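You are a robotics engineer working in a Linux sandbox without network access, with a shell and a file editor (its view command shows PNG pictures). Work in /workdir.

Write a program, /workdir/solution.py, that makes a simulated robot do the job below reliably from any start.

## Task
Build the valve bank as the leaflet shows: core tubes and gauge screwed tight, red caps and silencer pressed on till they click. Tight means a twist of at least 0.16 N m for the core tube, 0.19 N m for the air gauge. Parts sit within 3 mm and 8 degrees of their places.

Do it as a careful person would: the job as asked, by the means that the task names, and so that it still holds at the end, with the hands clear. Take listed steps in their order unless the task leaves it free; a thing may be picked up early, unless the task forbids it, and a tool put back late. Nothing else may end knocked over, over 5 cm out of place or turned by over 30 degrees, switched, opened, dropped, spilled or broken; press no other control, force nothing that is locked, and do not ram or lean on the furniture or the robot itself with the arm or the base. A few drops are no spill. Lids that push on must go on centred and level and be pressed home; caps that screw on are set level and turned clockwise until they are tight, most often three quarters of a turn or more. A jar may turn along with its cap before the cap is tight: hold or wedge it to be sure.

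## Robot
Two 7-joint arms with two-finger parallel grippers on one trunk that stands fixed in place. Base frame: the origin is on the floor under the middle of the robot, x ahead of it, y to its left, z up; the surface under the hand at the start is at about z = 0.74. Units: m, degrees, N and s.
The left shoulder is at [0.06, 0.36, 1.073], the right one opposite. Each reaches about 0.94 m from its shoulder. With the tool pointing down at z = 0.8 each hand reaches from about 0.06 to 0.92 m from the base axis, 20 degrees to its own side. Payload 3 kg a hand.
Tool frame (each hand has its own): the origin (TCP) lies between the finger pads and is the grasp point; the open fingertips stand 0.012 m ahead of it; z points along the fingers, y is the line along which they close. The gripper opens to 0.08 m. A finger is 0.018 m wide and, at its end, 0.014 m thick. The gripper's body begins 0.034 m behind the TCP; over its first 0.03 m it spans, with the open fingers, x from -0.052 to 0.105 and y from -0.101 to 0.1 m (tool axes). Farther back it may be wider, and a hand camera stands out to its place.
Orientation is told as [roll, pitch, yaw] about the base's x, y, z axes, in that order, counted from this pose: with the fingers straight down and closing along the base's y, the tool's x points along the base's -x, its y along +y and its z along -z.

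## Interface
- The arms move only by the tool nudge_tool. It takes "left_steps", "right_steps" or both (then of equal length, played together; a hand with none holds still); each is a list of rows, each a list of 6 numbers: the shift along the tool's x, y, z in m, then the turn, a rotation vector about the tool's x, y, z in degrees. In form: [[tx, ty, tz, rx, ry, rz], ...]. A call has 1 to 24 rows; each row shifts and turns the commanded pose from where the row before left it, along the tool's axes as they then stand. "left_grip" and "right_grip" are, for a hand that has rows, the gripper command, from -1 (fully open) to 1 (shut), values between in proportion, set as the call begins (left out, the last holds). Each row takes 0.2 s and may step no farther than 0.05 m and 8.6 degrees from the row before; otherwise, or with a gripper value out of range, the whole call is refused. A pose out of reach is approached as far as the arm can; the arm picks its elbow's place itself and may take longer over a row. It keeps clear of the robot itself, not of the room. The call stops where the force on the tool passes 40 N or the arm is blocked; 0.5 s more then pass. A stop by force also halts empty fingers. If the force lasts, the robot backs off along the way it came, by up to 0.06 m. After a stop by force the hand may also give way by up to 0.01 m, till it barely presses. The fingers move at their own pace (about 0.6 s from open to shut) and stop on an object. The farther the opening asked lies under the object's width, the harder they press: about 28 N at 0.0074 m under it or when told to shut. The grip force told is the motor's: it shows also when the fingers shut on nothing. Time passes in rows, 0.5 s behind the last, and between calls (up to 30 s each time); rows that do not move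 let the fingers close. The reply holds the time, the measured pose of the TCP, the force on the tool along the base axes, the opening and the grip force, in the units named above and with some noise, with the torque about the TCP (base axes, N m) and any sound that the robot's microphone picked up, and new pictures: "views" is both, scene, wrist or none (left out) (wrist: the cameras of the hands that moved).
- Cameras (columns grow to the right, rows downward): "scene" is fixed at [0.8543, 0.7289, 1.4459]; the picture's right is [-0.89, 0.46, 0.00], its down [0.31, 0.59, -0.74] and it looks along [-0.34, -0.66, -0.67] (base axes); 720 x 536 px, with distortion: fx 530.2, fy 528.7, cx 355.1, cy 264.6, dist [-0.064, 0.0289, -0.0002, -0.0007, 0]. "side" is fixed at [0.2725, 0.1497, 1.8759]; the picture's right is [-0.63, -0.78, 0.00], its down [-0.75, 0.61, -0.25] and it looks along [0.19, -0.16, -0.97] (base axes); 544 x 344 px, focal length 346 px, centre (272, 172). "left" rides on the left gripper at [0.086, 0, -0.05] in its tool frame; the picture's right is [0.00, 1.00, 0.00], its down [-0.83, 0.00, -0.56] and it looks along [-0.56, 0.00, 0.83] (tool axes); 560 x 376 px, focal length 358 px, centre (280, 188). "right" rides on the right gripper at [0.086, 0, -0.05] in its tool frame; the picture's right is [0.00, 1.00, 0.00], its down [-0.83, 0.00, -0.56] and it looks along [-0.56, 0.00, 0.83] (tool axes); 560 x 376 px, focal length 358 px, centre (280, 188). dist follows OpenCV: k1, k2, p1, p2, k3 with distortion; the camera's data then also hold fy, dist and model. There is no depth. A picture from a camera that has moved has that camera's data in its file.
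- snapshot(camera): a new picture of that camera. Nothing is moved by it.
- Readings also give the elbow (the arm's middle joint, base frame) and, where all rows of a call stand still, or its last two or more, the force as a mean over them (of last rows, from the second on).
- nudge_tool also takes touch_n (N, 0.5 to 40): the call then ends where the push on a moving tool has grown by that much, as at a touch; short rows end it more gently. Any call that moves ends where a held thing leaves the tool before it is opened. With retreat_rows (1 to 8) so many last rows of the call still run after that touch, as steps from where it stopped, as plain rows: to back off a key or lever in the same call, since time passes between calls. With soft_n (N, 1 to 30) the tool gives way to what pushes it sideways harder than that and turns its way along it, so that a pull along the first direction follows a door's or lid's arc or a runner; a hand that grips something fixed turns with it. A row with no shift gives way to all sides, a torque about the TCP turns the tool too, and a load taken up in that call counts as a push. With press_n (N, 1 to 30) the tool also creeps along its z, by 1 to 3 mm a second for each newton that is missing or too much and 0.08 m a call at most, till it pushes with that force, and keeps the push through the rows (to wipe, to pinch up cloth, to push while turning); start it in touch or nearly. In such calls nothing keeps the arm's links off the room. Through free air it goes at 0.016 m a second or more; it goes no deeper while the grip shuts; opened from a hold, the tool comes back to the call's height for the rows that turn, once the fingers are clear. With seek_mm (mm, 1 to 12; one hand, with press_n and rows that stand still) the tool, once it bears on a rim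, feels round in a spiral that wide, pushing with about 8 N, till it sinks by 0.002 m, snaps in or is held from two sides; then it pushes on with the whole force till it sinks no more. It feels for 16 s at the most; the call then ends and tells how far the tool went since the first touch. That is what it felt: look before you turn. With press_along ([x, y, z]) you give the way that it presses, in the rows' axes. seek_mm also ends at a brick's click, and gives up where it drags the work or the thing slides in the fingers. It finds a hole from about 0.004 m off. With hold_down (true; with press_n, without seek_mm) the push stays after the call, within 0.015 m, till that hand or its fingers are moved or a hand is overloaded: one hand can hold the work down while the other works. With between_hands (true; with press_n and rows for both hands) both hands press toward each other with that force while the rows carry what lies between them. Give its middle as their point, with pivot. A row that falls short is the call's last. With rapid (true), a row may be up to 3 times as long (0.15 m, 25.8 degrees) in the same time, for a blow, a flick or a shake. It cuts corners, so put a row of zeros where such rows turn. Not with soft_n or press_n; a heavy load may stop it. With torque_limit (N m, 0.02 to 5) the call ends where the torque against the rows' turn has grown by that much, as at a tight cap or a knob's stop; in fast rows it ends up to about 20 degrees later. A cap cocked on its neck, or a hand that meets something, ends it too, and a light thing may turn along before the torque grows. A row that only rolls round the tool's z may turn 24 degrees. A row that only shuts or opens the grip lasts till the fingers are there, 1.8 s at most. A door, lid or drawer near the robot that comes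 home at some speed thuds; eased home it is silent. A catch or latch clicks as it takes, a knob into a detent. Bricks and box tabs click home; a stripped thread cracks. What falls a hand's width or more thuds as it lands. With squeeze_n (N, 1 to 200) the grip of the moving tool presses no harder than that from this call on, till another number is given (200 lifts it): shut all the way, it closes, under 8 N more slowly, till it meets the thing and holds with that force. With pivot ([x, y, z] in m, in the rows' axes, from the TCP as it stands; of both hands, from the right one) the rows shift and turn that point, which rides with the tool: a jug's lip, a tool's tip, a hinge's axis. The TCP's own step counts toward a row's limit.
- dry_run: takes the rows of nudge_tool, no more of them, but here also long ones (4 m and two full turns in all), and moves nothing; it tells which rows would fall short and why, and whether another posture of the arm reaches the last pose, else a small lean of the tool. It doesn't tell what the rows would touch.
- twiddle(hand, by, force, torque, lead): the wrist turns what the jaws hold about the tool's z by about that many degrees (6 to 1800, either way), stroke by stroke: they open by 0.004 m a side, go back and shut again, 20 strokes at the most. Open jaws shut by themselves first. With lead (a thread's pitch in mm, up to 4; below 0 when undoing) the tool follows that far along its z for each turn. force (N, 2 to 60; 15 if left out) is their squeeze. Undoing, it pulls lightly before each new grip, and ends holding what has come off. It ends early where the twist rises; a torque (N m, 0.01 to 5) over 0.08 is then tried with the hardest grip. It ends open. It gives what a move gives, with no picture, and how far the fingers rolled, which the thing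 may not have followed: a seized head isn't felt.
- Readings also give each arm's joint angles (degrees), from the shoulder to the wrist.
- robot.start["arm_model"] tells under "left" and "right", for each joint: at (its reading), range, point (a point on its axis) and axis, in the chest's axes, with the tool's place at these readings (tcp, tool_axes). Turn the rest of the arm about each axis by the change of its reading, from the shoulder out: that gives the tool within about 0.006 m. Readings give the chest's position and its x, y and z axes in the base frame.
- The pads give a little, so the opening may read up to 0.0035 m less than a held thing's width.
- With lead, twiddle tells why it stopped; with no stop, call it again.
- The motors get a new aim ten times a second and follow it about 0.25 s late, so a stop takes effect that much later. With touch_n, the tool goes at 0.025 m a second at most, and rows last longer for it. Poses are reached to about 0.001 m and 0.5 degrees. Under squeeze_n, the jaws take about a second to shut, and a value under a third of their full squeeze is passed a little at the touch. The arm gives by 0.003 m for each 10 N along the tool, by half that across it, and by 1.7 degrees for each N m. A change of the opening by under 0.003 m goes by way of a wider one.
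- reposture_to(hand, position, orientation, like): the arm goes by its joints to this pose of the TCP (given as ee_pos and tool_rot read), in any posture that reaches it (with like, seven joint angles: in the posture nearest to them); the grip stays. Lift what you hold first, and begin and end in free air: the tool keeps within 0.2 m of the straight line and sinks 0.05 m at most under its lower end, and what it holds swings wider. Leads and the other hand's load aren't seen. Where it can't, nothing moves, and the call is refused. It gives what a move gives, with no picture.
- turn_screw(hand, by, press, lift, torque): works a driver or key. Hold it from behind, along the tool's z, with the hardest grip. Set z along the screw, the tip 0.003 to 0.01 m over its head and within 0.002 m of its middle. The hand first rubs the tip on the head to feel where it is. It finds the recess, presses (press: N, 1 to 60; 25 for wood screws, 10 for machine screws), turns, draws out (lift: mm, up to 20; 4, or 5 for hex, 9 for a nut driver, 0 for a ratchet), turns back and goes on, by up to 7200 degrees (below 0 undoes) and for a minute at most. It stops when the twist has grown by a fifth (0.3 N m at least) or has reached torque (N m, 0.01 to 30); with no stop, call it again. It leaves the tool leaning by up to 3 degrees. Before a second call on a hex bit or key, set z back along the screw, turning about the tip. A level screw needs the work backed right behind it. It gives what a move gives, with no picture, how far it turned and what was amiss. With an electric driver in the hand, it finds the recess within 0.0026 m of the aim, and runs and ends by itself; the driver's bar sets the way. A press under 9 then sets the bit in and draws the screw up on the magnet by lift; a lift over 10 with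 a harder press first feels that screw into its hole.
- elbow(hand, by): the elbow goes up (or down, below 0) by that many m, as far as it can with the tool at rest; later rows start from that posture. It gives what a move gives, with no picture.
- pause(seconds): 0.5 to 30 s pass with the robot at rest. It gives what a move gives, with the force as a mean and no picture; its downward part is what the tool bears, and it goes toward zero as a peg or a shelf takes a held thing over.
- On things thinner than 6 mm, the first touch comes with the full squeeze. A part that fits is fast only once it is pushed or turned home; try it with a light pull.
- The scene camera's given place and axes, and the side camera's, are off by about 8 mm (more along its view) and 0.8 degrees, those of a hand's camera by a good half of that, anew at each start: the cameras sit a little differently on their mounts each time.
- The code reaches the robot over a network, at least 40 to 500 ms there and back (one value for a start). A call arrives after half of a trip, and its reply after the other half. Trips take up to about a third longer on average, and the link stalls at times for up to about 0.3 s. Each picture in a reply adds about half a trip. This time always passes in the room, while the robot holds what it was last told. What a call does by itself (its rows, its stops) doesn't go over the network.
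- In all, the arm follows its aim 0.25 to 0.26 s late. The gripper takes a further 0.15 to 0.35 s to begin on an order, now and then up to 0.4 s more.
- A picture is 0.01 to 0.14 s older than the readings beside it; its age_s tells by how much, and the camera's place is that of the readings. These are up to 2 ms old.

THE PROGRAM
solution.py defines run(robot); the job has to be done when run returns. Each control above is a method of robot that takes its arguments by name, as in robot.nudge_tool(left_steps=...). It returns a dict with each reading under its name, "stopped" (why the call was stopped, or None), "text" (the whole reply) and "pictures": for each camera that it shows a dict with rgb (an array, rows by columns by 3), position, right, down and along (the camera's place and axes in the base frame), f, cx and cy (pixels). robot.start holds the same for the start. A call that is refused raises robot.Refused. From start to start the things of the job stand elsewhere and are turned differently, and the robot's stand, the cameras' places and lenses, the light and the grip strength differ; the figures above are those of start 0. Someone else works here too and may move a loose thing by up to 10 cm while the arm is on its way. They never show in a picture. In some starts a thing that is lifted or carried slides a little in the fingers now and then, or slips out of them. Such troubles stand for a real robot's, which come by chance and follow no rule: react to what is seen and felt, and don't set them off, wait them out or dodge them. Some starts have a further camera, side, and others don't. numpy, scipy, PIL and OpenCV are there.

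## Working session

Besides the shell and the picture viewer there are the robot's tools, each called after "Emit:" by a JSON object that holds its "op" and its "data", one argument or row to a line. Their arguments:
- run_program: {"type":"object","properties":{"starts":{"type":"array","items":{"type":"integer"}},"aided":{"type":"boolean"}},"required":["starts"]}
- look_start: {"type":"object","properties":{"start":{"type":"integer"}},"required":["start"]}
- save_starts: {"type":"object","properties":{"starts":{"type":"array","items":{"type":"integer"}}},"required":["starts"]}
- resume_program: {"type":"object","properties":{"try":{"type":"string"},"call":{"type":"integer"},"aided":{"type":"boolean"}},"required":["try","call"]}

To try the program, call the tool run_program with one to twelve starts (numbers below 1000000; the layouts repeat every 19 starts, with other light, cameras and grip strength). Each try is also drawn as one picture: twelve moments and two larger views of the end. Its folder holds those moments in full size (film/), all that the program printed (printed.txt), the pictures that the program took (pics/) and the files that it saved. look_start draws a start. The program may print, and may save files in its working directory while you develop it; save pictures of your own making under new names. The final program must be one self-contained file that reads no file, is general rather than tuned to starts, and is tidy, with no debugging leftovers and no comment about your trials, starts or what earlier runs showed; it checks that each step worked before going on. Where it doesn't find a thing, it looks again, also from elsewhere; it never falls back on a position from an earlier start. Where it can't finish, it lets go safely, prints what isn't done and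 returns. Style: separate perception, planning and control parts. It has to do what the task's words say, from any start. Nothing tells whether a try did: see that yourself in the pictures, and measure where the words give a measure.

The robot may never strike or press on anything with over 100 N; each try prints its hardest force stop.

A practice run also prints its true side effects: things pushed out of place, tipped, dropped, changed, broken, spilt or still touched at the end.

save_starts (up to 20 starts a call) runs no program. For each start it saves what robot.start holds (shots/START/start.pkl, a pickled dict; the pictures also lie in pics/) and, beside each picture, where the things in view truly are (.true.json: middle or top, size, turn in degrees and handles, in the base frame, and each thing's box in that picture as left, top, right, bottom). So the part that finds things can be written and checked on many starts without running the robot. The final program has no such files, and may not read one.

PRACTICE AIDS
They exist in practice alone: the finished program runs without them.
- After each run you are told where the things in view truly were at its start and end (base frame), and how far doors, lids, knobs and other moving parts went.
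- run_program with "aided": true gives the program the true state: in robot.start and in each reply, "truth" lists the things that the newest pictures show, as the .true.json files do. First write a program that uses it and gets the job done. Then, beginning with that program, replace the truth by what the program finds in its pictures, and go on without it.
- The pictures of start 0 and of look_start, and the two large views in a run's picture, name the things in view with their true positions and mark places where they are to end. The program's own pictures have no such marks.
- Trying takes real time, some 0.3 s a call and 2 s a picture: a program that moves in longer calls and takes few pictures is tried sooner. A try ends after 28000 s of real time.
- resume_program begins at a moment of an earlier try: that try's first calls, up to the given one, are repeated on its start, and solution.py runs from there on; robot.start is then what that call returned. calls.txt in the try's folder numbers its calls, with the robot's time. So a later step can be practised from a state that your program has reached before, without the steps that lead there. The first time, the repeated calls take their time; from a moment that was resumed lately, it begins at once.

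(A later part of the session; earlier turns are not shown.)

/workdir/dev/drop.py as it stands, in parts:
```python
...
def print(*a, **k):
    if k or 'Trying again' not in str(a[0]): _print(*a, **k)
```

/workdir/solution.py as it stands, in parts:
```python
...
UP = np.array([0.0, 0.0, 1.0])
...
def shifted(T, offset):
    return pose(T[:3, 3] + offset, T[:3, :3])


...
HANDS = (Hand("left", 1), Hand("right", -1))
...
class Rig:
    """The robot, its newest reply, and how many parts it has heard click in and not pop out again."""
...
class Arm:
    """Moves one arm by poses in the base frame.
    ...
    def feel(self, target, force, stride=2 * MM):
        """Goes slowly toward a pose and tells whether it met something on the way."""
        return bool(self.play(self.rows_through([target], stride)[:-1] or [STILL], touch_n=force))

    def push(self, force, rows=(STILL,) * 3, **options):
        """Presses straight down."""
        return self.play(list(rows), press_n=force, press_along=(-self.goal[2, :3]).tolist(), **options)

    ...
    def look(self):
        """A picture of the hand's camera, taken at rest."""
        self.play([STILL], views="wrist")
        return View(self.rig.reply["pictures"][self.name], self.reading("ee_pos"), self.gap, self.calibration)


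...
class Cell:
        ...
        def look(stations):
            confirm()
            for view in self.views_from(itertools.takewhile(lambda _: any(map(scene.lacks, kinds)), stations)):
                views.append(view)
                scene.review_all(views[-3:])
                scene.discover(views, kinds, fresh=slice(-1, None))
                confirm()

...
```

```bash
cd /workdir && cat src/40_planning.py
```

```text
# ======================================================================================
# Planning
# ======================================================================================

HOVER = 0.06        # how far the hand stays back for its last look
WIDEST = 0.08
STROKE = 130        # how far the last joint is turned from its middle, either way
FOLDED, STRETCHED = 0.215, 0.719        # the least and the most from the shoulder to the wrist
TRUNK = 0.24        # how far the back of the hand has to stay from the robot's axis
PITCHES = (0, -15, -22, -25, 15, 25, 35, 45, 50)
PITCH_RANGE = (-26, 69)
LEANS = ((0, 0), (-20, 0), (20, 0), (40, 0), (0, -12), (0, 12))     # pitch and roll of rough grasps
BARE_TABLE = relief([])
HAND_BODY = Shape(Solid(np.array([(x, y, z) for y in (-101, 101) for x, z in (
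                      (35, -34), (-40, -34), (-52, -46), (-52, -150), (35, -150))]) * MM, None),
                  box((0, 106), (-30, 30), (-150, -35)),
                  drum([(60, -280), (60, -100)], sides=10))
WRIST = Shape(drum([(45, -65), (70, -30), (70, 30), (45, 65)], sides=8))


@dataclass(frozen=True)
class Hand:
    """What one arm can reach."""
    name: str
    side: int

    @property
    def shoulder(self):
        return np.array([0.06, 0.36 * self.side, 1.073])

    @property
    def parked(self):
        return pose((0.38, 0.54 * self.side, 1.04), attitude())

    def wrist(self, T):
        inward, along = (self.shoulder - T[:3, 3]) * [1, 1, 0], T[:3, 2]
        return T[:3, 3] - 0.207 * along + 0.088 * unit(inward - (inward @ along) * along)

    def stretch(self, T):
        return np.linalg.norm(self.wrist(T) - self.shoulder)

    def easy_spin(self, T):
        """The tool's yaw at which the last joint stands in the middle of its range."""
        return heading(T[:3, 3] - self.shoulder) - 45 * self.side

    def spin(self, T):
        return self.easy_spin(T) + wrap(lean_and_spin(T[:3, :3])[1] - self.easy_spin(T))

    def strain(self, T, spin=0):
        """How awkward a pose is, given the best turn of the last joint; infinite if out of reach."""
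        stretch, turned = self.stretch(T), self.spin(T) - self.easy_spin(T)
        from_trunk = np.hypot(*backed(T, 0.207 + HOVER)[:2, 3])
        if not FOLDED < stretch < STRETCHED or abs(turned) > 148 or from_trunk < TRUNK:
            return np.inf
        x, y, _ = self.wrist(T)
        return (np.interp(stretch, (FOLDED, 0.26, 0.62, 0.705, STRETCHED), (6, 0, 0, 3, 12))
                + ((turned - spin) / 100) ** 2 + 6 * ramp(x, 0.36, 0.24) * ramp(y * self.side, 0.0, -0.2)
                + 4 * ramp(from_trunk, TRUNK + 0.08, TRUNK))

    def path(self, start, end, stride, swivel=7.5):
        """Poses along a straight line; the tool turns the way round that the last joint allows."""
        a, b = (np.r_[T[:3, 3], lean_and_spin(T[:3, :3])[0], self.spin(T)] for T in (start, end))
        turning = np.linalg.norm((b - a)[3:5]) + abs(b - a)[6]
        count = int(np.ceil(max(np.linalg.norm((b - a)[:3]) / stride, turning / swivel, 1e-6)))
        return [pose(v[:3], turn(*v[3:6]) @ attitude(v[6])) for v in np.linspace(a, b, count + 1)]


HANDS = (Hand("left", 1), Hand("right", -1))


def outlooks(yaw, first=None):
    """Hands and poses from which the cameras cover the table, beginning on the side of a spot."""
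    stations = ((0.33, 0.47, 0), (0.33, 0.15, 0), (0.48, 0.0, 0), (0.63, 0.15, 0), (0.66, 0.33, 50),
                (0.66, 0.5, 0), (0.52, 0.42, -100))
    hands = HANDS if first is None or first[1] > 0 else HANDS[::-1]
    return [(hand, pose((x, y * hand.side, 1.0), attitude((turned + yaw) * hand.side)))
            for hand in hands for x, y, turned in stations]


def tours(manifold):
    """Hands and poses from which each camera sees the collars from many sides."""
    stations = ((0.0, 0.19, 0, 0), (0.0, 0.16, -90, 0), (0.0, 0.18, -160, 0), (0.06, 0.21, -90, -12),
                (0.02, 0.17, 50, 0), (0.045, 0.14, 0, 20), (0.06, 0.125, 0, 0))
    return [(hand, pose(manifold[:3, 3] + (0, y * hand.side, z), attitude(yaw * hand.side, pitch)))
            for hand in HANDS[::-1] for y, z, yaw, pitch in stations]


class Obstacles:
    """The table, the wall behind it and the things on it, as something to keep clear of."""

    def __init__(self, scene, without=None):
        points = np.vstack([thing.cloud for thing in scene.others(without)])
        self.points, self.wall = points[points[:, 2] > TABLE_Z + 2 * MM], scene.far_edge

    def clearance(self, shape, T, floor=TABLE_Z):
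        """How far a shape stays from all of it, counted up to 30 mm."""
        corners = apply(T, shape.corners)
        low, high = corners.min(axis=0), corners.max(axis=0)
        least = min(low[2] - floor, self.wall - high[0], 0.03)
        if least < 0:
            return least
        near = self.points[((self.points > low - least) & (self.points < high + least)).all(axis=1)]
        return shape.distance(apply(inverse(T), near)).min(initial=least)

    def body_room(self, hand, T):
        room = self.clearance(HAND_BODY, T) - 2 * MM
        return room if room < 0 else min(room, self.clearance(WRIST, pose(hand.wrist(T))))

    def squeeze_in(self, hand, T, width):
        """The best opening for the fingers around something that wide, with its cost."""
        body, options = self.body_room(hand, T), [(np.inf, None)]
        for cost, spare in ((0.0, 0.016), (0.7, 0.009), (2.0, 0.005)) if body > 0 else ():
            opening = min(round(width + spare, 3), WIDEST)
            room = min(body + 2 * MM, self.clearance(fingers(opening), T, floor=TABLE_Z - 5 * MM))
            if room > 0.3 * MM:
                options.append((cost + 6 * ramp(room, 5 * MM, 0), opening))
            if room > 5 * MM:
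                break
        return min(options, key=lambda option: option[0])

    def reach_for(self, hand, T, width):
        """The same for taking hold of something, which has to be alone between the fingers."""
        cost, opening = self.squeeze_in(hand, T, width)
        alone = opening and self.clearance(jaws(opening), T, floor=0) > 0
        return (cost, opening) if alone else (np.inf, None)

    def route(self, hand, start, end, opening, load=None):
        """The corners of the lowest way that passes well over everything; None if there is none."""
        def free(T):
            carried = [(fingers(round(opening, 3)), T)] + ([(load.shape, T @ load.pose)] if load else [])
            return (hand.stretch(T) > folded
                    and all(self.clearance(*body, floor=TABLE_Z + 0.05) > 0.016 for body in carried)
                    and self.clearance(HAND_BODY, T, floor=TABLE_Z + 0.05) > 0.012 and self.body_room(hand, T) > 0.01)

        roomy = max(FOLDED, min(0.3, hand.stretch(start) - 0.02, hand.stretch(end) - 0.02))
        inward = pose((0.45, (start[1, 3] + end[1, 3]) / 2, TABLE_Z), attitude())
        heights = np.arange(min(start[2, 3], end[2, 3]), 1.13, 0.012)
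        for (folded, via), z in itertools.product(((roomy, []), (roomy, [inward]), (FOLDED, [inward])), heights):
            corners = [at_height(T, max(z, T[2, 3])) for T in (start, *via, end)]
            if all(free(T) for a, b in itertools.pairwise(corners) for T in hand.path(a, b, 0.02, swivel=12)):
                return [*corners, end]
        return None

    def stroke(self, hand, position, opening):
        """The first and last yaw of the longest clockwise turn that the upright hand is free to make."""
        def free(yaw):
            T = pose(position, attitude(yaw))
            return min(self.body_room(hand, T), self.clearance(fingers(round(opening, 3)), T) - 1 * MM) > 0

        yaws = hand.easy_spin(pose(position)) + np.arange(STROKE, -STROKE - 1, -5)
        longest = max((list(run) for clear, run in itertools.groupby(yaws, free) if clear), key=len, default=[0, 0])
        return longest[0], longest[-1]

    def viewpoints(self, spot, distance=0.24):
        """Up to three hand poses that show a spot of the table from different sides."""
        options = []
        for hand, yaw, pitch, farther in itertools.product(HANDS, range(0, 360, 30), (0, 20, -15), (0, 0.1)):
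            R = attitude(yaw, pitch)
            T = pose([*spot[:2], TABLE_Z + 0.02] - R @ apply(CAMERA_MOUNT, (0, 0, distance + farther)), R)
            cost = hand.strain(T) + abs(pitch) / 15 + 20 * farther + 2 * (hand.side * spot[1] < 0)
            if (cost < np.inf and T[0, 3] > 0.28 and hand.stretch(T) > 0.25
                    and min(self.body_room(hand, T), self.clearance(fingers(WIDEST), T)) > 0.02):
                options.append((cost, hand, yaw, T))
        chosen = []
        for option in sorted(options, key=lambda option: option[0]):
            if all(abs(wrap(option[2] - other[2])) > 70 for other in chosen):
                chosen.append(option)
        return [(hand, T) for _, hand, _, T in chosen[:3]]


@dataclass
class Move:
    """One hand takes a part at pick and lets go at place, where it is seated or on the table.

    In a rough move the part may shift as the fingers close on it."""
    hand: Hand
    part: Thing
    width: float
    pick: np.ndarray
    opening: float
    place: np.ndarray
    release: float
    cost: float
    seated: bool = False
    rough: bool = False

    def __post_init__(self):
        self.result = self.place @ inverse(self.pick) @ self.part.pose


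def pitches_for(kind, held, up, pitch):
    """The tool's pitches at which a part, taken at a pitch, has the given side up."""
    if not kind.round:
        x, y, z = held[:3, :3] @ up
        return {round(np.degrees(np.arctan2(x, -z)), 3)} if abs(y) < 0.2 else set()
    tilt = angle_between(up, UP)
    if abs(held[1, 2]) > 0.5:
        return {pitch} if abs(tilt - 90) < 15 else set()
    return {round(wrap(np.degrees(np.arctan2(held[0, 2], -held[2, 2])) + side * tilt), 3) for side in (-1, 1)}


class Planner:
    """Finds the next move for a part: onto its seat, or to the table so that it gets there later."""

    def __init__(self, scene, part):
        self.scene, self.part, self.kind = scene, part, part.kind
        self.obstacles = Obstacles(scene, without=part)

    @cached_property
    def free_spots(self):
        """Open places of the table, those between the arms first."""
        grid = np.array(list(itertools.product(np.arange(0.37, 0.72, 0.02), np.arange(-0.44, 0.45, 0.02), [TABLE_Z])))
        grid = grid[self.scene.inland[cell_of(grid)] > 0.05]
        room = KDTree(self.obstacles.points[:, :2]).query(grid[:, :2])[0]
        cost = abs(grid[:, 1]) + 0.5 * abs(grid[:, 0] - 0.43) + 3 * np.maximum(0.09 - room, 0)
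        spots = []
        for k in cost.argsort():
            if room[k] > 0.055 and all(flat_distance(grid[k], spot) > 0.07 for spot in spots):
                spots.append(grid[k])
        return spots[:10]

    @staticmethod
    def above_foot(part, T, width):
        """A tool pose, raised as far as keeps the fingertips off whatever a part rests on."""
        tips = apply(T, fingers(round(width, 3)).corners)[:, 2].min()
        return shifted(T, max(apply(part.pose, part.shape.corners)[:, 2].min() + 1.5 * MM - tips, 0) * UP)

    def grasps(self, part, pitches):
        """Cost, hand, width and tool pose of the ways to close the fingers squarely on a part."""
        axis = part.pose[:3, 2]
        for grip in self.kind.grips:
            closing = np.cross(UP, axis) if grip.axis is None else part.pose[:3, grip.axis]
            if abs(closing[2]) > 0.3:
                continue
            standing = grip.axis is None and abs(axis[2]) > 0.99
            yaws = range(0, 360, 10) if standing else [heading(closing) - 90, heading(closing) + 90]
            point = part.middle if standing and axis[2] < 0 else apply(part.pose, np.array(grip.point) * MM)
            for hand, yaw, pitch in itertools.product(HANDS, yaws, pitches):
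                R = attitude(yaw, pitch)
                cost = hand.strain(pose(point - PAD * R[:, 2], R)) + grip.cost + abs(pitch) / 12
                for aside in (0, 4 * MM, -4 * MM) if cost < np.inf else ():
                    pick = self.above_foot(part, pose(point - R @ (aside, 0, PAD), R), grip.width * MM)
                    yield cost + 3 * bool(aside), hand, grip.width * MM, pick

    def scoops(self):
        """The same of all the ways to get the part between the fingers so that friction holds it."""
        part, (points, normals, _) = self.part, self.kind.shape.surface
        offsets = list(itertools.product(np.arange(-4, 5) * 5 * MM, [0], np.arange(-5, 1) * 5 * MM))
        for yaw, (pitch, roll), offset in itertools.product(range(0, 360, 15), LEANS, offsets):
            R = attitude(yaw, pitch, roll)
            T = self.above_foot(part, pose(part.middle + R @ offset, R), 0.03)
            held = inverse(T) @ part.pose
            x, y, z = apply(held, points).T
            swept, gripped = (abs(x) < 11 * MM) & (z < 14 * MM), (abs(x) < 8 * MM) & (z < 9.5 * MM)
            if gripped.sum() < 12:
                continue
            facing = normals @ held[1, :3]
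            hold = min(facing[gripped & (y > y[gripped].max() - 1 * MM)].max(),
                       -facing[gripped & (y < y[gripped].min() + 1 * MM)].min())
            width, pick = np.ptp(y[swept]), T @ pose((0, (y[swept].min() + y[swept].max()) / 2, 0))
            cost = 20 * (1 - hold) + 200 * np.linalg.norm(offset) + (abs(pitch) + 2 * abs(roll)) / 12
            for hand in HANDS if hold > 0.8 and width < WIDEST - 5 * MM else ():
                if hand.strain(pick) < np.inf:
                    yield cost + hand.strain(pick), hand, width, pick

    def tilts(self, pick, held, up, seated):
        """Cost and tool axes, before any turn about the vertical, with which a part is let go with a side up."""
        pitch = np.degrees(np.arcsin(pick[2, 0]))
        for exact in pitches_for(self.kind, held, np.array(up, float), pitch):
            lean = 0 if seated or abs(exact - pitch) < 30 else self.kind.lean if up[2] > 0.99 else 18
            for short in {0, lean / 2, lean}:
                tilt = exact - np.sign(exact - pitch) * short
                if PITCH_RANGE[0] < tilt < PITCH_RANGE[1]:
                    yield short / 3 + abs(tilt) / 30, attitude(0, tilt)

    def placings(self, hand, held, tilts, seat):
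        """Cost, tool pose and part's pose of the ways to put down a held part, the cheapest first."""
        kind, options = self.kind, []
        for price, axes in tilts if HAND_BODY.distance(apply(held, kind.shape.corners)).min() > 2 * MM else ():
            yaws = range(0, 360, 30 if seat is None else 15)
            if seat is not None and not kind.round:
                yaws = [heading(seat[:, 0]) - heading(axes @ held[:3, 0])]
            wound_back = STROKE if seat is not None and kind.thread and axes[2, 2] < -0.9999 else 0
            for yaw, (rank, spot) in itertools.product(yaws, enumerate(self.free_spots if seat is None else [seat])):
                R = turn(z=yaw) @ axes @ held[:3, :3]
                result = resting(kind.shape, R, spot[None], BARE_TABLE)[0] if seat is None else pose(seat[:3, 3], R)
                place = result @ inverse(held)
                options.append((hand.strain(place, wound_back) + 0.4 * rank + price, place, result))
        return sorted(options, key=lambda option: option[0])

    def best_placing(self, hand, width, placings, useful):
        best = (np.inf, None, None)
        for cost, place, result in itertools.takewhile(lambda placing: placing[0] < best[0], placings):
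            crowding, release = self.obstacles.squeeze_in(hand, place, width)
            if cost + crowding < best[0] and useful(result):
                best = (cost + crowding, place, release)
        return best if best[0] < np.inf else None

    def combine(self, part, grasps, tilts, seat=None, useful=lambda result: True):
        """Gives each grasp that has room its best placing, and yields these moves, the cheapest first."""
        order, placed = itertools.count(), {}
        urgency = 6 * ramp(abs(apply(inverse(self.scene.manifold.pose), part.middle)[0]), 0.17, 0.1)
        queue = [(cost - urgency, next(order), grasp) for cost, *grasp in grasps]
        heapq.heapify(queue)
        while queue:
            cost, _, entry = heapq.heappop(queue)
            if isinstance(entry, Move):
                yield entry
                continue
            hand, width, pick = entry
            held = inverse(pick) @ part.pose
            key = (hand, *pick[2, :3].round(3), *(held[:3, 2:] if self.kind.round else held).round(4).flat)
            crowding, opening = self.obstacles.reach_for(hand, pick, width) if placed.get(key, True) else (0, None)
            if opening and key not in placed:
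                placed[key] = self.best_placing(hand, width, self.placings(hand, held, tilts(pick, held), seat), useful)
            if opening and placed[key]:
                price, place, release = placed[key]
                move = Move(hand, part, width, pick, opening, place, release, cost + crowding + price, seat is not None)
                heapq.heappush(queue, (move.cost, next(order), move))

    def moves(self, part, seat=None, up=UP, pitches=PITCHES, **options):
        """The moves that put a part on a seat, or else on the table with a side up."""
        return self.combine(part, self.grasps(part, pitches),
                            lambda pick, held: self.tilts(pick, held, up, seat is not None), seat, **options)

    def hindrance(self):
        """The cost of the easiest way to take the part squarely."""
        best = 50.0
        for cost, hand, width, pick in sorted(self.grasps(self.part, PITCHES), key=lambda grasp: grasp[0]):
            if cost < best:
                best = min(best, cost + self.obstacles.reach_for(hand, pick, width)[0])
        return best

    def straight(self, part, seat):
        """Moves onto the seat with the fingers straight down."""
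        return self.moves(part, seat, pitches=[0] if part.stands else [])

    def slanted(self, part, seat):
        """Series of other moves that bring a part on: to a better rest, or onto its seat if it can't stand."""
        if leans(part):
            return
        if not self.kind.lean:
            yield self.moves(part, seat)
        for up in self.kind.rests[0 if self.kind.lean else 2:rest_of(part)]:
            yield self.moves(part, up=up)

    def shifts(self, seat=None):
        """Moves that keep the part's rest and bring it to another open place, from where it can get on."""
        known = {}

        def useful(result):
            key = tuple((result[:3, 2:] if self.kind.round else result).round(2).flat)
            there = replace(self.part, pose=result)
            if key not in known:
                known[key] = flat_distance(there.middle, self.part.middle) > 0.04 and (
                    seat is None or any(itertools.chain(self.straight(there, seat), *self.slanted(there, seat))))
            return known[key]

        return self.moves(self.part, up=self.kind.rests[rest_of(self.part)], useful=useful)

    def rescues(self):
        """Rough moves that take the part any way the fingers get at it, and bring it to an open place."""
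        for move in self.combine(self.part, self.scoops(), lambda pick, held: [(0, pick[:3, :3])]):
            yield replace(move, rough=True)


def scouting(scene, spot):
    """Hand poses that show every patch of the table from two sides, the patches near a spot first."""
    grid = np.array(list(itertools.product(np.arange(0.32, 1.0, 0.18), np.arange(-0.66, 0.67, 0.22), [TABLE_Z])))
    middle = scene.manifold.middle if spot is None else spot
    patches = sorted(grid[scene.inland[cell_of(grid)] > 0], key=lambda patch: flat_distance(patch, middle))
    for side, patch in itertools.product((0, 1), patches):
        yield from Obstacles(scene).viewpoints(patch)[side:side + 1]


def whole_way(scene, move, start):
    """The corners of the hand's way from a pose through a whole move; None if there is no free way."""
    kind, load = move.part.kind, replace(move.part, pose=inverse(move.pick) @ move.part.pose)
    over = shifted(move.place, (0.02 + move.seated * (kind.mouth - kind.home)) * UP)
    there = Obstacles(scene).route(move.hand, start, backed(move.pick, HOVER), move.opening)
    on = there and Obstacles(scene, without=move.part).route(move.hand, move.pick, over, move.width, load)
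    return on and [*there, move.pick, *on, move.place, backed(move.place, HOVER)]


def best_of(*series):
    return itertools.islice(heapq.merge(*series, key=attrgetter("cost")), 16)


def unblocking_moves(scene, part):
    for neighbour in sorted(scene.loose, key=part.clearance):
        if neighbour is not part and part.clearance(neighbour) < 0.05:
            yield from best_of(Planner(scene, neighbour).shifts())


def clearing_moves(scene, kind):
    """Moves that take away the loose parts that this step would hem in."""
    before, after = copy.copy(scene), copy.copy(scene)
    before.loose = after.loose = []
    after.fitted = scene.fitted + [Thing(kind.shape, seat, kind) for seat in scene.seats(kind)]
    for part in itertools.chain(*map(scene.parts, STEPS[STEPS.index(kind):])):
        near = any(flat_distance(part.middle, seat[:, 3]) < 0.16 for seat in scene.seats(kind))
        hindrance = Planner(after, part).hindrance() if near else 0
        if hindrance > 7 and hindrance > Planner(before, part).hindrance() + 5:
            yield from best_of(Planner(scene, part).shifts())
            yield from unblocking_moves(scene, part)


def next_moves(scene, kind):
    """The moves worth trying for the next part of a kind, the best first."""
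    if kind is not STEPS[0] and len(scene.seats(kind)) == len(kind.seats):
        yield from clearing_moves(scene, kind)
    parts = sorted(scene.parts(kind), key=lambda part: -part.middle[1])
    pairs = [(Planner(scene, part), seat) for part, seat in zip(parts, scene.seats(kind))]
    for standing in (False, True):
        group = [(planner, seat) for planner, seat in pairs if planner.part.stands == standing]
        yield from best_of(*(planner.straight(planner.part, seat) for planner, seat in group))
        for planner, seat in group:
            for series in planner.slanted(planner.part, seat):
                yield from best_of(series)
        for planner, seat in group:
            yield from best_of(planner.shifts(seat))
            yield from best_of(planner.moves(planner.part, seat) if not leans(planner.part) else planner.shifts())
            yield from best_of(planner.rescues())
    for part in parts:
        yield from unblocking_moves(scene, part)
```

```bash
cd /workdir && ls runs/019_start209 && cat runs/019_start209/printed.txt && grep -n -i "stop\|force" runs/019_start209/calls.txt | head -20; head -c 600 runs/019_start209/calls.txt; echo; ls runs/019_start209/pics | wc -l; cat runs/019_start203/printed.txt
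```

```text
calls.txt
film
film.png
pics
printed.txt
solution.py
Trying again: the left arm was held up: stopped in row 7 (left hand): the held thing left the tool; the commanded pose is now the measured one.
Trying again: the right arm was held up: stopped in row 9 (right hand): the held thing left the tool; the commanded pose is now the measured one.
Trying again: the air gauge does not go into its seat.
The valve bank is built.
1 0.1 s dry_run
2 2.9 s nudge_tool
3 2.9 s dry_run
4 5.7 s nudge_tool
5 6.4 s nudge_tool
6 6.6 s dry_run
7 8.9 s nudge_tool
8 9.8 s nudge_tool
9 9.9 s dry_run
10 11.9 s nudge_tool
11 12.7 s nudge_tool
12 12.8 s dry_run
13 14.9 s nudge_tool
14 15.6 s nudge_tool
15 15.8 s dry_run
16 17.9 s nudge_tool
17 18.7 s nudge_tool
18 18.9 s dry_run
19 21.1 s nudge_tool
20 21.8 s nudge_tool
21 22.0 s dry_run
22 25.6 s nudge_tool
23 26.3 s nudge_tool
24 26.5 s dry_run
25 30.0 s nudge_tool
26 30.1 s dry_run
27 31.4 s nudge_tool
28 32.2 s nudge_tool
29 32.3 s dry_run
30 34.7 s nudge_tool
31 35.4 s nudge_tool

216
Trying again: the fingers met something on their way to the cap.
The valve bank is built.
```

```bash
cd /workdir && cat dev/dlog.py; cat dev/p.sh; cat src/10_geometry.py | head -60
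```

```text
# ---------------- development logging ----------------
import pickle, time, traceback, functools
LOG = open('log.txt', 'w'); CALLS = open('replies.txt', 'w'); DATA = open('views.pkl', 'wb'); JOB = []; NV = [0]; NC = [0]
def log(*a):
    t = JOB[0].rig.reply['time_s'] if JOB else 0
    print('%4.0f #%d' % (t, NC[0]), *a, file=LOG, flush=True)
def f3(v, n=4): return '(' + ' '.join(f'{x:.{n}f}' for x in v) + ')'
def ypr(T):
    y, p, r = Rotation.from_matrix(T[:3, :3] @ FINGERS_DOWN).as_euler('ZYX', degrees=True)
    return '%.3f %.3f %.3f y%d p%d' % (*T[:3, 3], round(y), round(p))
def desc(p): return '%s%s t%d s%.2f' % (p.kind.name, f3(p.middle), angle_between(p.pose[:3, 2], UP), p.score)
TN = {'plunger': 'valve plunger', 'core tube': 'core tube', 'coil': 'valve coil', 'cap': 'coil cap', 'air gauge': 'air gauge', 'silencer': 'exhaust silencer'}
def true_of(kind, xyz):
    L = [t for t in JOB[0].rig.reply.get('truth') or [] if t['name'] == TN[kind.name] and np.linalg.norm(np.subtract(t['centre'], xyz)) < 0.15]
    if not L: return ''
    t = min(L, key=lambda t: np.linalg.norm(np.subtract(t['centre'], xyz)))
    return 'TRUE d=%s tilt %s yaw %s' % (f3((np.array(t['centre']) - xyz) * 1000, 1), t['tilt'], t['yaw'])
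_ask = Rig.ask
def ask(self, tool, **kw):
    r = _ask(self, tool, **kw); NC[0] += 1
    h = kw.get('hand') or ('left' if 'left_steps' in kw else 'right')
    opts = {k: v for k, v in kw.items() if not k.endswith('steps')}
    extra = ' | '.join(x[:260] for x in r['text'].split('\n') if not x.startswith(('left_', 'right_', 'chest', 'time_s')) and 'allow a turn' not in x)
    if tool == 'dry_run':
        print(NC[0], 'dry', h, {k: v for k, v in r.items() if k not in ('text', 'truth', 'pictures') and not k.startswith(('left_', 'right_', 'chest'))}, extra, file=CALLS, flush=True)
        if 'short' in r['text']: log('  veto', extra[:200])
    else:
        print(NC[0], f"t={r['time_s']:.1f} {h} n={len(kw.get(h+'_steps', []))} {opts} p={r[h+'_ee_pos']} r={r[h+'_tool_rot']} F={r[h+'_ft_force']} T={r[h+'_ft_torque']} gap={r[h+'_finger_gap']} gf={r[h+'_grip_force']} el={r[h+'_elbow'][2]} q={r[h+'_joint angles']}".replace(', ', ' '), extra, file=CALLS, flush=True)
        if 'heard' in r['text'] and 'snap' not in r['text']: log('  HEARD', [x for x in r['text'].split('\n') if 'heard' in x])
        if r['stopped'] and not any(w in r['stopped'] for w in ('as was asked', 'amount asked', 'it sank')): log('  STOP', r['stopped'][:200])
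        if tool == 'nudge_tool' and 'out of reach' in r['text']: log('  SHORT', extra[:160])
        if 'leant' in r['text']: log('  LEANT', extra[:100])
        if r[h + '_elbow'][2] < 0.95: log('  LOW ELBOW', r[h + '_elbow'])
    return r
Rig.ask = ask
_look = Arm.look
def look(self):
    v = _look(self); r = self.rig.reply; p = dict(r['pictures'][self.name]); p['png'] = cv2.imencode('.png', p.pop('rgb')[..., ::-1])[1].tobytes()
    sc = JOB[0].scene; dump = lambda L: [(t.kind.name, t.pose, t.score) for t in L]
    pickle.dump(dict(n=NV[0], hand=self.name, pic=p, tcp=r[self.name + '_ee_pos'], gap=self.gap, truth=r.get('truth'), mount=self.calibration.mount, gain=self.calibration.gain,
                     load=self.load and dump([self.load])[0], loose=sc and dump(sc.loose), fitted=sc and dump(sc.fitted), manifold=sc and sc.manifold.pose), DATA); DATA.flush()
    v.n = NV[0]; NV[0] += 1
    return v
Arm.look = look
def after(owner, name, say):
    f = getattr(owner, name) if owner else globals()[name]
    @functools.wraps(f)
    def g(*a, **k):
        t = time.process_time(); c = NC[0]
        try: r = f(*a, **k)
        except Trouble as e:
            if not getattr(e, 'told', 0): log('  TROUBLE in', name, e); e.told = 1
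            raise
        m = say(r, *a, **k)
        if m: log(m, ('cpu %.0f' % (time.process_time() - t)) if time.process_time() - t > 6 else '')
        return r
    setattr(owner, name, g) if owner else globals().__setitem__(name, g)
def foot(arm): return 'foot %.1f' % (((arm.pose @ arm.load.pose)[2, 3] - TABLE_Z) * 1000) if arm.load else 'z %.4f' % arm.pose[2, 3]
after(None, 'calibrate', lambda r, *a: 'manifold %s %.2f err %.2f' % (f3(r[0][:2, 3]), heading(r[0][:, 0]), r[1]))
after(Cell, 'survey', lambda r, s: 'survey: ' + ' '.join('%s %d' % (k.name, sum(p.kind is k for p in s.scene.loose)) for k in STEPS) + ' blocks %d leaflets %d odd: ' % (len(s.scene.blocks), len(s.scene.leaflets)) + '; '.join(desc(p) for p in s.scene.loose if rest_of(p)))
after(None, 'choose', lambda m, *a: 'MOVE %s %s [%s] o%.3f -> [%s] %s c%.1f' % (desc(m.part), m.hand.name, ypr(m.pick), m.opening, ypr(m.place), 'seat' if m.seated else 'ROUGH' if m.rough else 'TABLE', m.cost) if m else 'NO MOVE')
_aim = Errand.aim
def aim(s):
    m = s.move
    try: _aim(s)
    finally: log('  aim v%d corr %s %s %s' % (NV[0] - 1, f3((s.move.pick - m.pick)[:2, 3] * 1000, 1), desc(s.part) if s.move is m else 's%.2f' % s.part.score, true_of(s.kind, s.part.middle)))
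Errand.aim = aim
_pih = pose_in_hand
def pose_in_hand(load, view):
    r = _pih(load, view); d, w = difference(load.pose, r); th = Thing(load.shape, view.tool @ r)
    log('  hand v%d' % view.n, 'SLID %s %s' % (f3(d * 1000, 1), f3(w, 0)) if np.abs(d).max() > 1e-6 else '', 's%.2f' % own_score(th, [view], []), 'gap', view.gap, true_of(load.kind, th.middle))
    return r
_miss = is_missing
def is_missing(thing, view, others):
    r = _miss(thing, view, others); m = Match(thing, [view], others)
    log('  check v%d' % view.n, thing.kind.name, 'MISSING' if r else '', m.sightings and 'share %.2f broad %.2f col %.2f edge %.2f' % (m.sightings[0].share, m.rate(thing.pose[None], True)[0], *[x[0] for x in m.fits(thing.pose[None], True)]), true_of(thing.kind, thing.middle))
    return r
for _n in ('aim', 'take', 'carry', 'fit', 'lower'): after(Errand, _n, lambda *a: None)
after(Errand, 'abort', lambda r, s: '  ABORTED gap %.4f' % s.arm.gap)
after(Errand, 'insert', lambda r, s: '  in ' + foot(s.arm) + ' ' + true_of(s.kind, apply(s.move.result, s.kind.shape.middle)))
after(Arm, 'push', lambda r, arm, force, *a, **k: '  push %d%s %s %s' % (force, ' seek' if k else '', foot(arm), 'snap' if 'snap' in arm.rig.reply['text'] else ''))
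after(Arm, 'unwind', lambda r, arm: '  UNWIND ' + arm.name)
after(Errand, 'tamp', lambda r, s, p, c: '  TAMP %s %d' % (desc(p), s.cell.rig.clicks - c))
after(Cell, 'reconsider', lambda r, s, k: '  RECONSIDERED ' + k.name)
after(Screwing, 'run_down', lambda r, s: '  run_down %d' % s.turned)
after(Screwing, 'tighten', lambda r, s: '  tighten %s z %.4f ' % (r, s.arm.pose[2, 3]))
after(Errand, 'set_down', lambda r, s, res, o: '  set ' + desc(s.scene.loose[-1]) + ' ' + true_of(s.scene.loose[-1].kind, s.scene.loose[-1].middle))
_comb = Scene.comb
def comb(s, kinds, views, effort, **k):
    n, t, L = len(s.loose), time.process_time(), [x.name for x in kinds if s.lacks(x)]; _comb(s, kinds, views, effort, **k)
    if L: log('  comb', L, list(k), 'cpu %.0f' % (time.process_time() - t), [desc(p) for p in s.loose[n:]])
Scene.comb = comb
after(Cell, 'inspect', lambda r, s, spot, kinds: '  inspect %s v%s lacks %s: %s' % (f3(spot[:2], 3), [v.n for v in r], [k.name for k in STEPS if s.scene.lacks(k)], '; '.join(desc(p) for p in s.scene.loose if p.pose[2, 2] < 0.99)))
after(Scene, 'disbelieve', lambda r, s, p: '  GONE ' + desc(p))
_disc = Scene.discover
def discover(self, views, *a, **k):
    n = len(self.loose); _disc(self, views, *a, **k)
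    if n or self.fitted:
        for p in self.loose[n:]: log('  NEW', desc(p), true_of(p.kind, p.middle))
Scene.discover = discover
_init = Cell.__init__
def init(self, robot): _init(self, robot); JOB.append(self)
Cell.__init__ = init
_Sinit = Scene.__init__
def sinit(self, *a):
    _Sinit(self, *a); pickle.dump((self.manifold.pose, self.inland.astype(np.float16), self.far_edge, None, [t.pose for t in self.leaflets], [t.pose for t in self.blocks]), open('scene.pkl', 'wb'))
Scene.__init__ = sinit
_run = run
def run(robot):
    try: _run(robot)
    except Exception: log(traceback.format_exc()); print('CRASH')
    import resource; log('END cpu %.0f' % time.process_time(), 'MB', resource.getrusage(0).ru_maxrss // 1024, 'clicks', JOB[0].rig.clicks)
sed -n "$2p" /workdir/runs/$1/log.txt | grep -v -E "^ *[0-9]+ #[0-9]+   (push|in foot|hand v[0-9]+  s|run_down|tighten|ABORTED|UNWIND|TROUBLE in [a-z_]+ dropped)" | sed -E 's/ #[0-9]+//; s/ +/ /g; s/(inspect.*lacks \[[^]]*\]).*/\1/; s/the commanded pose.*//' | cut -c1-${W:-165}; echo
"""Builds the valve bank of the leaflet with two arms and their hand cameras.

The file has six sections: geometry, the shapes of the things, perception, planning, control, and the
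job, which ties them together. Lengths are in metres, angles in degrees, poses are 4 x 4 matrices.
"""
import copy
import heapq
import itertools
from contextlib import suppress
from dataclasses import dataclass, field, replace
from functools import cache, cached_property
from operator import attrgetter

import cv2
import numpy as np
from scipy.optimize import least_squares
from scipy.spatial import ConvexHull, KDTree
from scipy.spatial.transform import Rotation

# ======================================================================================
# Geometry
# ======================================================================================

MM = 0.001
UP = np.array([0.0, 0.0, 1.0])
FINGERS_DOWN = np.diag([-1.0, 1.0, -1.0])


def unit(v):
    return v / np.maximum(np.linalg.norm(v, axis=-1, keepdims=True), 1e-12)


def wrap(angle):
    return (angle + 180.0) % 360.0 - 180.0


def heading(v):
    return np.degrees(np.arctan2(v[1], v[0]))


def angle_between(a, b):
    return np.degrees(np.arccos(np.clip(unit(a) @ unit(b), -1.0, 1.0)))


def turn(x=0.0, y=0.0, z=0.0):
    """Rotation matrix of a rotation vector in degrees."""
    return cv2.Rodrigues(np.radians([x, y, z]))[0]


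def swing(a, b):
    """The least rotation that takes direction a to direction b."""
    axis = np.cross(a, b)
    if np.linalg.norm(axis) < 1e-9:
        axis = np.cross(a, [0.3, 0.5, 0.8])
    return turn(*unit(axis) * angle_between(a, b))


def pose(position=(0.0, 0.0, 0.0), rotation=np.eye(3)):
    T = np.eye(4)
    T[:3, :3], T[:3, 3] = rotation, position
```

```bash
cd /workdir && ls runs/019_start209/pics | grep png | tr '\n' ' ' | sed 's/.png//g'; echo; ls runs/019_start209/film; awk '{printf "%s:%s ", $1,$2}' runs/019_start209/calls.txt | cut -c1-100; ls runs/019_start203/pics | grep png | tr '\n' ' ' | sed 's/.png//g'
```

```text
000_left 000_right 000_scene 000_side 006_left 009_left 013_left 016_left 020_left 023_left 027_left 033_right 036_right 040_right 043_right 047_right 050_right 054_right 057_right 062_right 066_right 070_right 074_right 077_right 081_right 088_left 093_left 098_left 102_left 106_left 110_left 113_left 117_left 129_left 134_left 140_right 150_right 162_right 165_right 175_right 183_right 189_left 202_left 205_left 209_left 215_left 228_left 231_left 236_left 239_left 258_left 263_left 267_left 270_left 279_left 289_left 293_left 299_left 354_right 362_right 417_left 423_left 476_right 484_right 539_right 550_right 553_right 557_right 561_right 576_right 579_right 583_right 588_right 596_right 616_right 619_right 623_right 683_right 700_left 703_left 707_left 712_left 720_left 730_left 733_left 740_left 750_left 756_right 763_right 774_right 778_right 788_right 795_right 800_left 810_left 821_left 826_right 832_right 839_right 844_left 852_left 860_left 865_right 873_right 884_right 889_left 898_left 908_left 
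00_0s.png
01_38s.png
02_89s.png
03_152s.png
04_247s.png
05_347s.png
06_532s.png
07_731s.png
08_909s.png
09_1064s.png
10_1309s.png
11_1472s.png
1:0.1 2:2.9 3:2.9 4:5.7 5:6.4 6:6.6 7:8.9 8:9.8 9:9.9 10:11.9 11:12.7 12:12.8 13:14.9 14:15.6 15:15.
000_left 000_right 000_scene 000_side 006_left 009_left 013_left 016_left 020_left 023_left 027_left 033_right 036_right 040_right 043_right 047_right 050_right 054_right 058_right 063_right 066_right 070_right 074_right 077_right 081_right 090_left 096_left 101_left 104_left 108_left 111_left 114_left 119_left 137_left 140_left 145_left 152_right 169_right 173_right 177_right 181_right 187_right 197_right 204_left 216_left 226_left 229_left 236_left 245_left 249_left 259_left 266_left 272_right 283_right 351_left 360_left 421_right 432_right 497_left 508_left 577_right 587_right 652_left 663_left 673_left 677_left 686_left 692_left 698_right 705_right 716_right 719_right 728_right 739_right 745_left 751_left 762_left 767_right 774_right 777_right 781_right 788_left 794_left 805_left 808_left 816_left 828_left 833_right 839_right 849_right 855_left 865_left 875_left 
```

View /workdir/runs/019_start209/film.png

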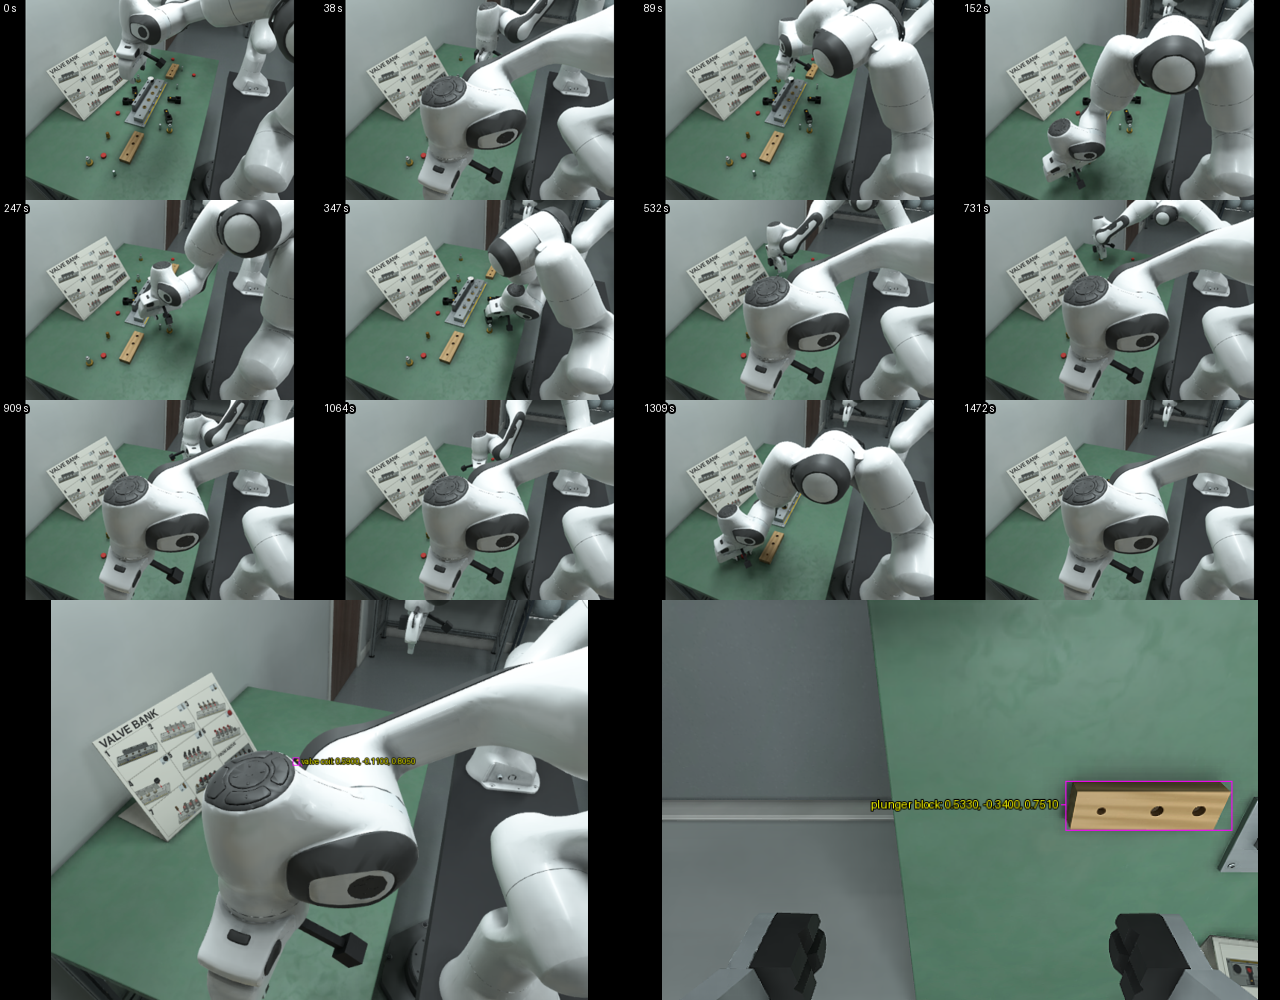

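```bash
cd /workdir && python - <<'E'
import cv2,numpy as np
ns='539 550 553 557 561 576 579 583 588 596 616 623'.split()
ims=[]
for n in ns:
    im=cv2.imread(f'runs/019_start209/pics/{n}_right.png'); im=cv2.resize(im,None,fx=0.7,fy=0.7,interpolation=cv2.INTER_AREA); cv2.putText(im,n,(5,22),0,0.8,(0,255,255),2); ims.append(im)
cv2.imwrite('view/a.png',np.vstack([np.hstack(ims[i:i+4]) for i in range(0,12,4)]))
E
sed -n 537,626p runs/019_start209/calls.txt | awk '{printf "%s:%s:%s ", $1,$2,substr($4,1,3)}'
```

```text
537:919.7:nud 538:922.7:nud 539:923.4:nud 540:925.1:nud 541:930.6:nud 542:935.3:nud 543:936.8:elb 544:937.5:nud 545:938.8:nud 546:939.8:nud 547:940.7:nud 548:941.7:nud 549:942.7:nud 550:944.0:nud 551:951.8:nud 552:957.3:nud 553:962.2:nud 554:967.8:nud 555:968.6:nud 556:970.5:nud 557:971.5:nud 558:973.1:nud 559:974.5:nud 560:975.0:dry 561:980.4:nud 562:981.5:nud 563:982.3:nud 564:982.4:dry 565:985.8:nud 566:986.6:nud 567:986.8:dry 568:992.2:nud 569:993.1:nud 570:993.9:nud 571:1004.0:nud 572:1007.2:nud 573:1008.3:nud 574:1009.1:nud 575:1009.8:nud 576:1010.8:nud 577:1011.8:nud 578:1013.1:nud 579:1015.9:nud 580:1017.3:nud 581:1018.3:nud 582:1021.0:nud 583:1022.0:nud 584:1023.4:nud 585:1026.1:nud 586:1027.6:nud 587:1028.5:nud 588:1031.3:nud 589:1032.2:nud 590:1033.2:nud 591:1034.2:nud 592:1035.8:nud 593:1038.6:nud 594:1039.7:nud 595:1040.7:nud 596:1043.4:nud 597:1044.4:nud 598:1046.0:nud 599:1048.7:nud 600:1049.9:nud 601:1050.8:nud 602:1053.6:nud 603:1054.5:nud 604:1056.1:nud 605:1058.8:nud 606:1060.0:nud 607:1061.0:nud 608:1063.7:nud 609:1064.7:nud 610:1065.7:nud 611:1066.6:nud 612:1068.0:nud 613:1069.9:nud 614:1071.0:nud 615:1072.0:nud 616:1073.7:nud 617:1075.3:nud 618:1076.2:nud 619:1077.2:nud 620:1078.2:nud 621:1079.1:nud 622:1080.5:nud 623:1085.2:nud 624:1086.4:nud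 625:1087.8:nud 626:1091.0:dry 
```

View /workdir/view/a.png

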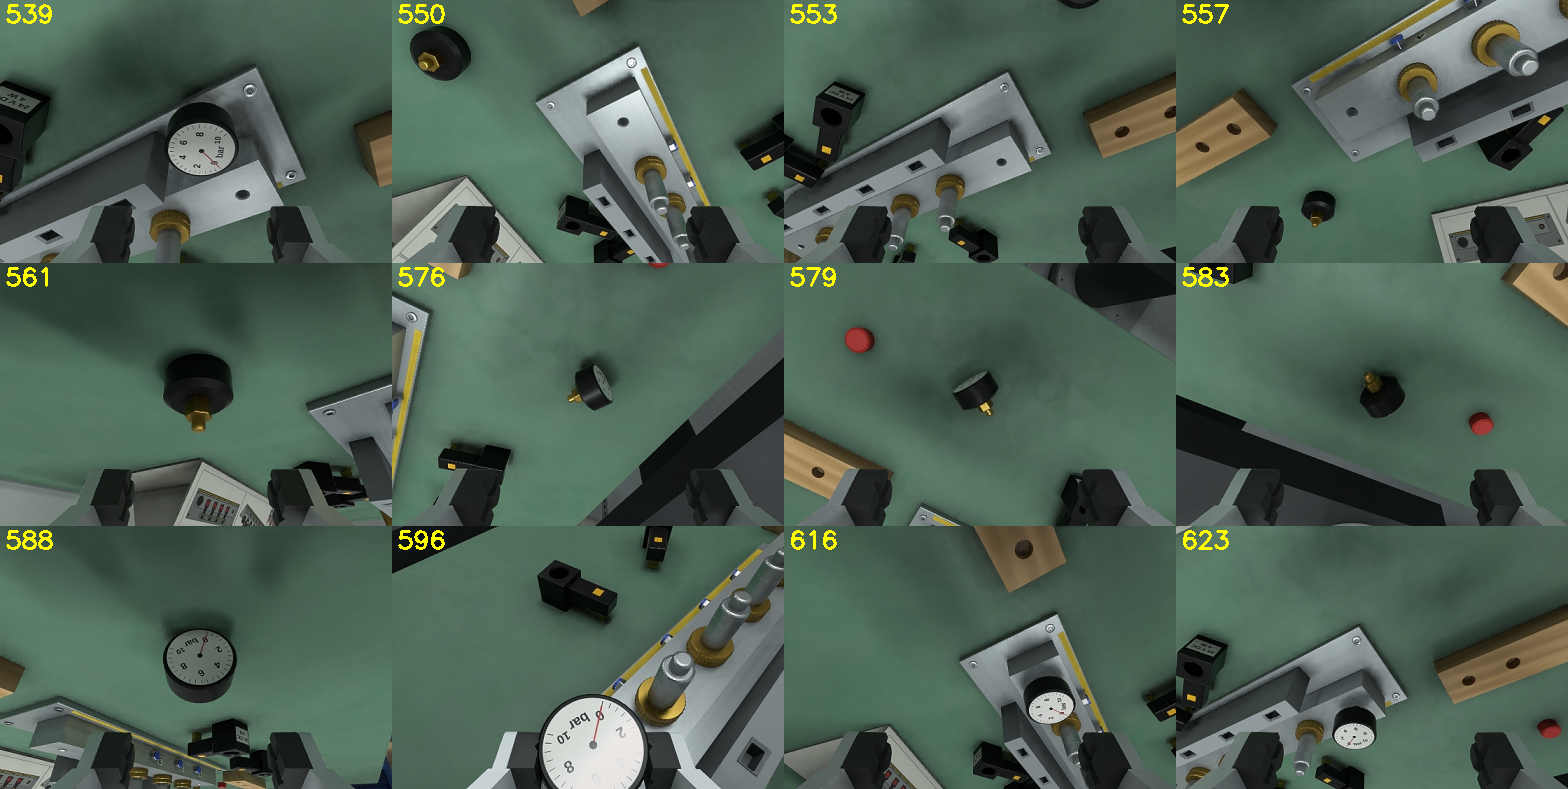

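```bash
cd /workdir && cat runs/019_start209/pics/596_right.json; echo; cat runs/019_start209/pics/616_right.json; echo; ls -la --time-style=full-iso runs/019_start209/pics/ | head -5; awk '$4!="dry_run"{n++; if(n>=585 && n<=625) printf "%d=%s:%s ", n,$1,$2}' runs/019_start209/calls.txt; tail -3 runs/019_start209/calls.txt
```

```text
{"position": [0.5808, -0.1833, 0.9259], "right": [0.7063, 0.7078, 0.0042], "down": [0.5904, -0.5859, -0.5549], "along": [-0.3903, 0.3945, -0.8319], "f": 358.1, "cx": 280.0, "cy": 188.0, "age_s": 0.034}
{"position": [0.5414, -0.3307, 0.9601], "right": [-0.8663, 0.4994, 0.0017], "down": [0.4166, 0.7209, 0.5539], "along": [0.2753, 0.4805, -0.8326], "f": 358.1, "cx": 280.0, "cy": 188.0, "age_s": 0.031}
total 26960
drwxr-xr-x 2 agent agent  12288 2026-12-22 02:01:11.088576835 +0000 .
drwxr-xr-x 4 agent agent   4096 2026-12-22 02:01:35.408751066 +0000 ..
-rw-r--r-- 1 agent agent    194 1970-01-01 00:00:00.000000000 +0000 000_left.json
-rw-r--r-- 1 agent agent 268446 1970-01-01 00:00:00.000000000 +0000 000_left.png
585=659:1159.0 586=660:1159.9 587=661:1161.1 588=662:1166.6 589=663:1168.0 590=664:1168.8 591=665:1170.2 592=666:1171.1 593=667:1172.1 594=668:1173.0 595=669:1174.0 596=670:1179.7 597=671:1181.0 598=672:1182.4 599=673:1183.1 600=675:1186.3 601=676:1187.0 602=677:1188.3 603=678:1191.1 604=679:1191.8 605=680:1192.8 606=681:1194.5 607=682:1198.3 608=683:1199.1 609=684:1200.5 610=685:1201.5 611=686:1202.4 612=687:1203.4 613=688:1204.3 614=689:1209.7 615=690:1210.9 616=691:1212.4 617=692:1214.0 618=693:1214.7 619=695:1218.9 620=696:1220.4 621=698:1226.1 622=699:1226.9 623=700:1228.1 624=701:1230.8 625=702:1231.6 847 1467.8 s nudge_tool
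848 1468.0 s dry_run
849 1471.5 s nudge_tool
```

```bash
cd /workdir && cat src/*.py > solution.py && cat >> solution.py <<'E'


def run(robot):
    rig = Rig(robot); arm = Arm(rig, HANDS[1])
    def say(w):
        r = rig.reply
        print(w, r['time_s'], r['right_ee_pos'], r['right_tool_rot'], r['right_ft_force'], r['right_ft_torque'], r['right_finger_gap'],
              ' | '.join(x[:240] for x in r['text'].split('\n') if not x.startswith(('left_', 'right_', 'chest', 'time_s')) and 'allow a turn' not in x))
    say('start'); arm.look()
    for k in range(4):
        arm.push(8, seek_mm=3); say('seek')
    arm.look()
    arm.feel(shifted(arm.goal, 0.02 * UP), force=10); say('lift')
    arm.look()
E
echo ok
```

```text
ok
```

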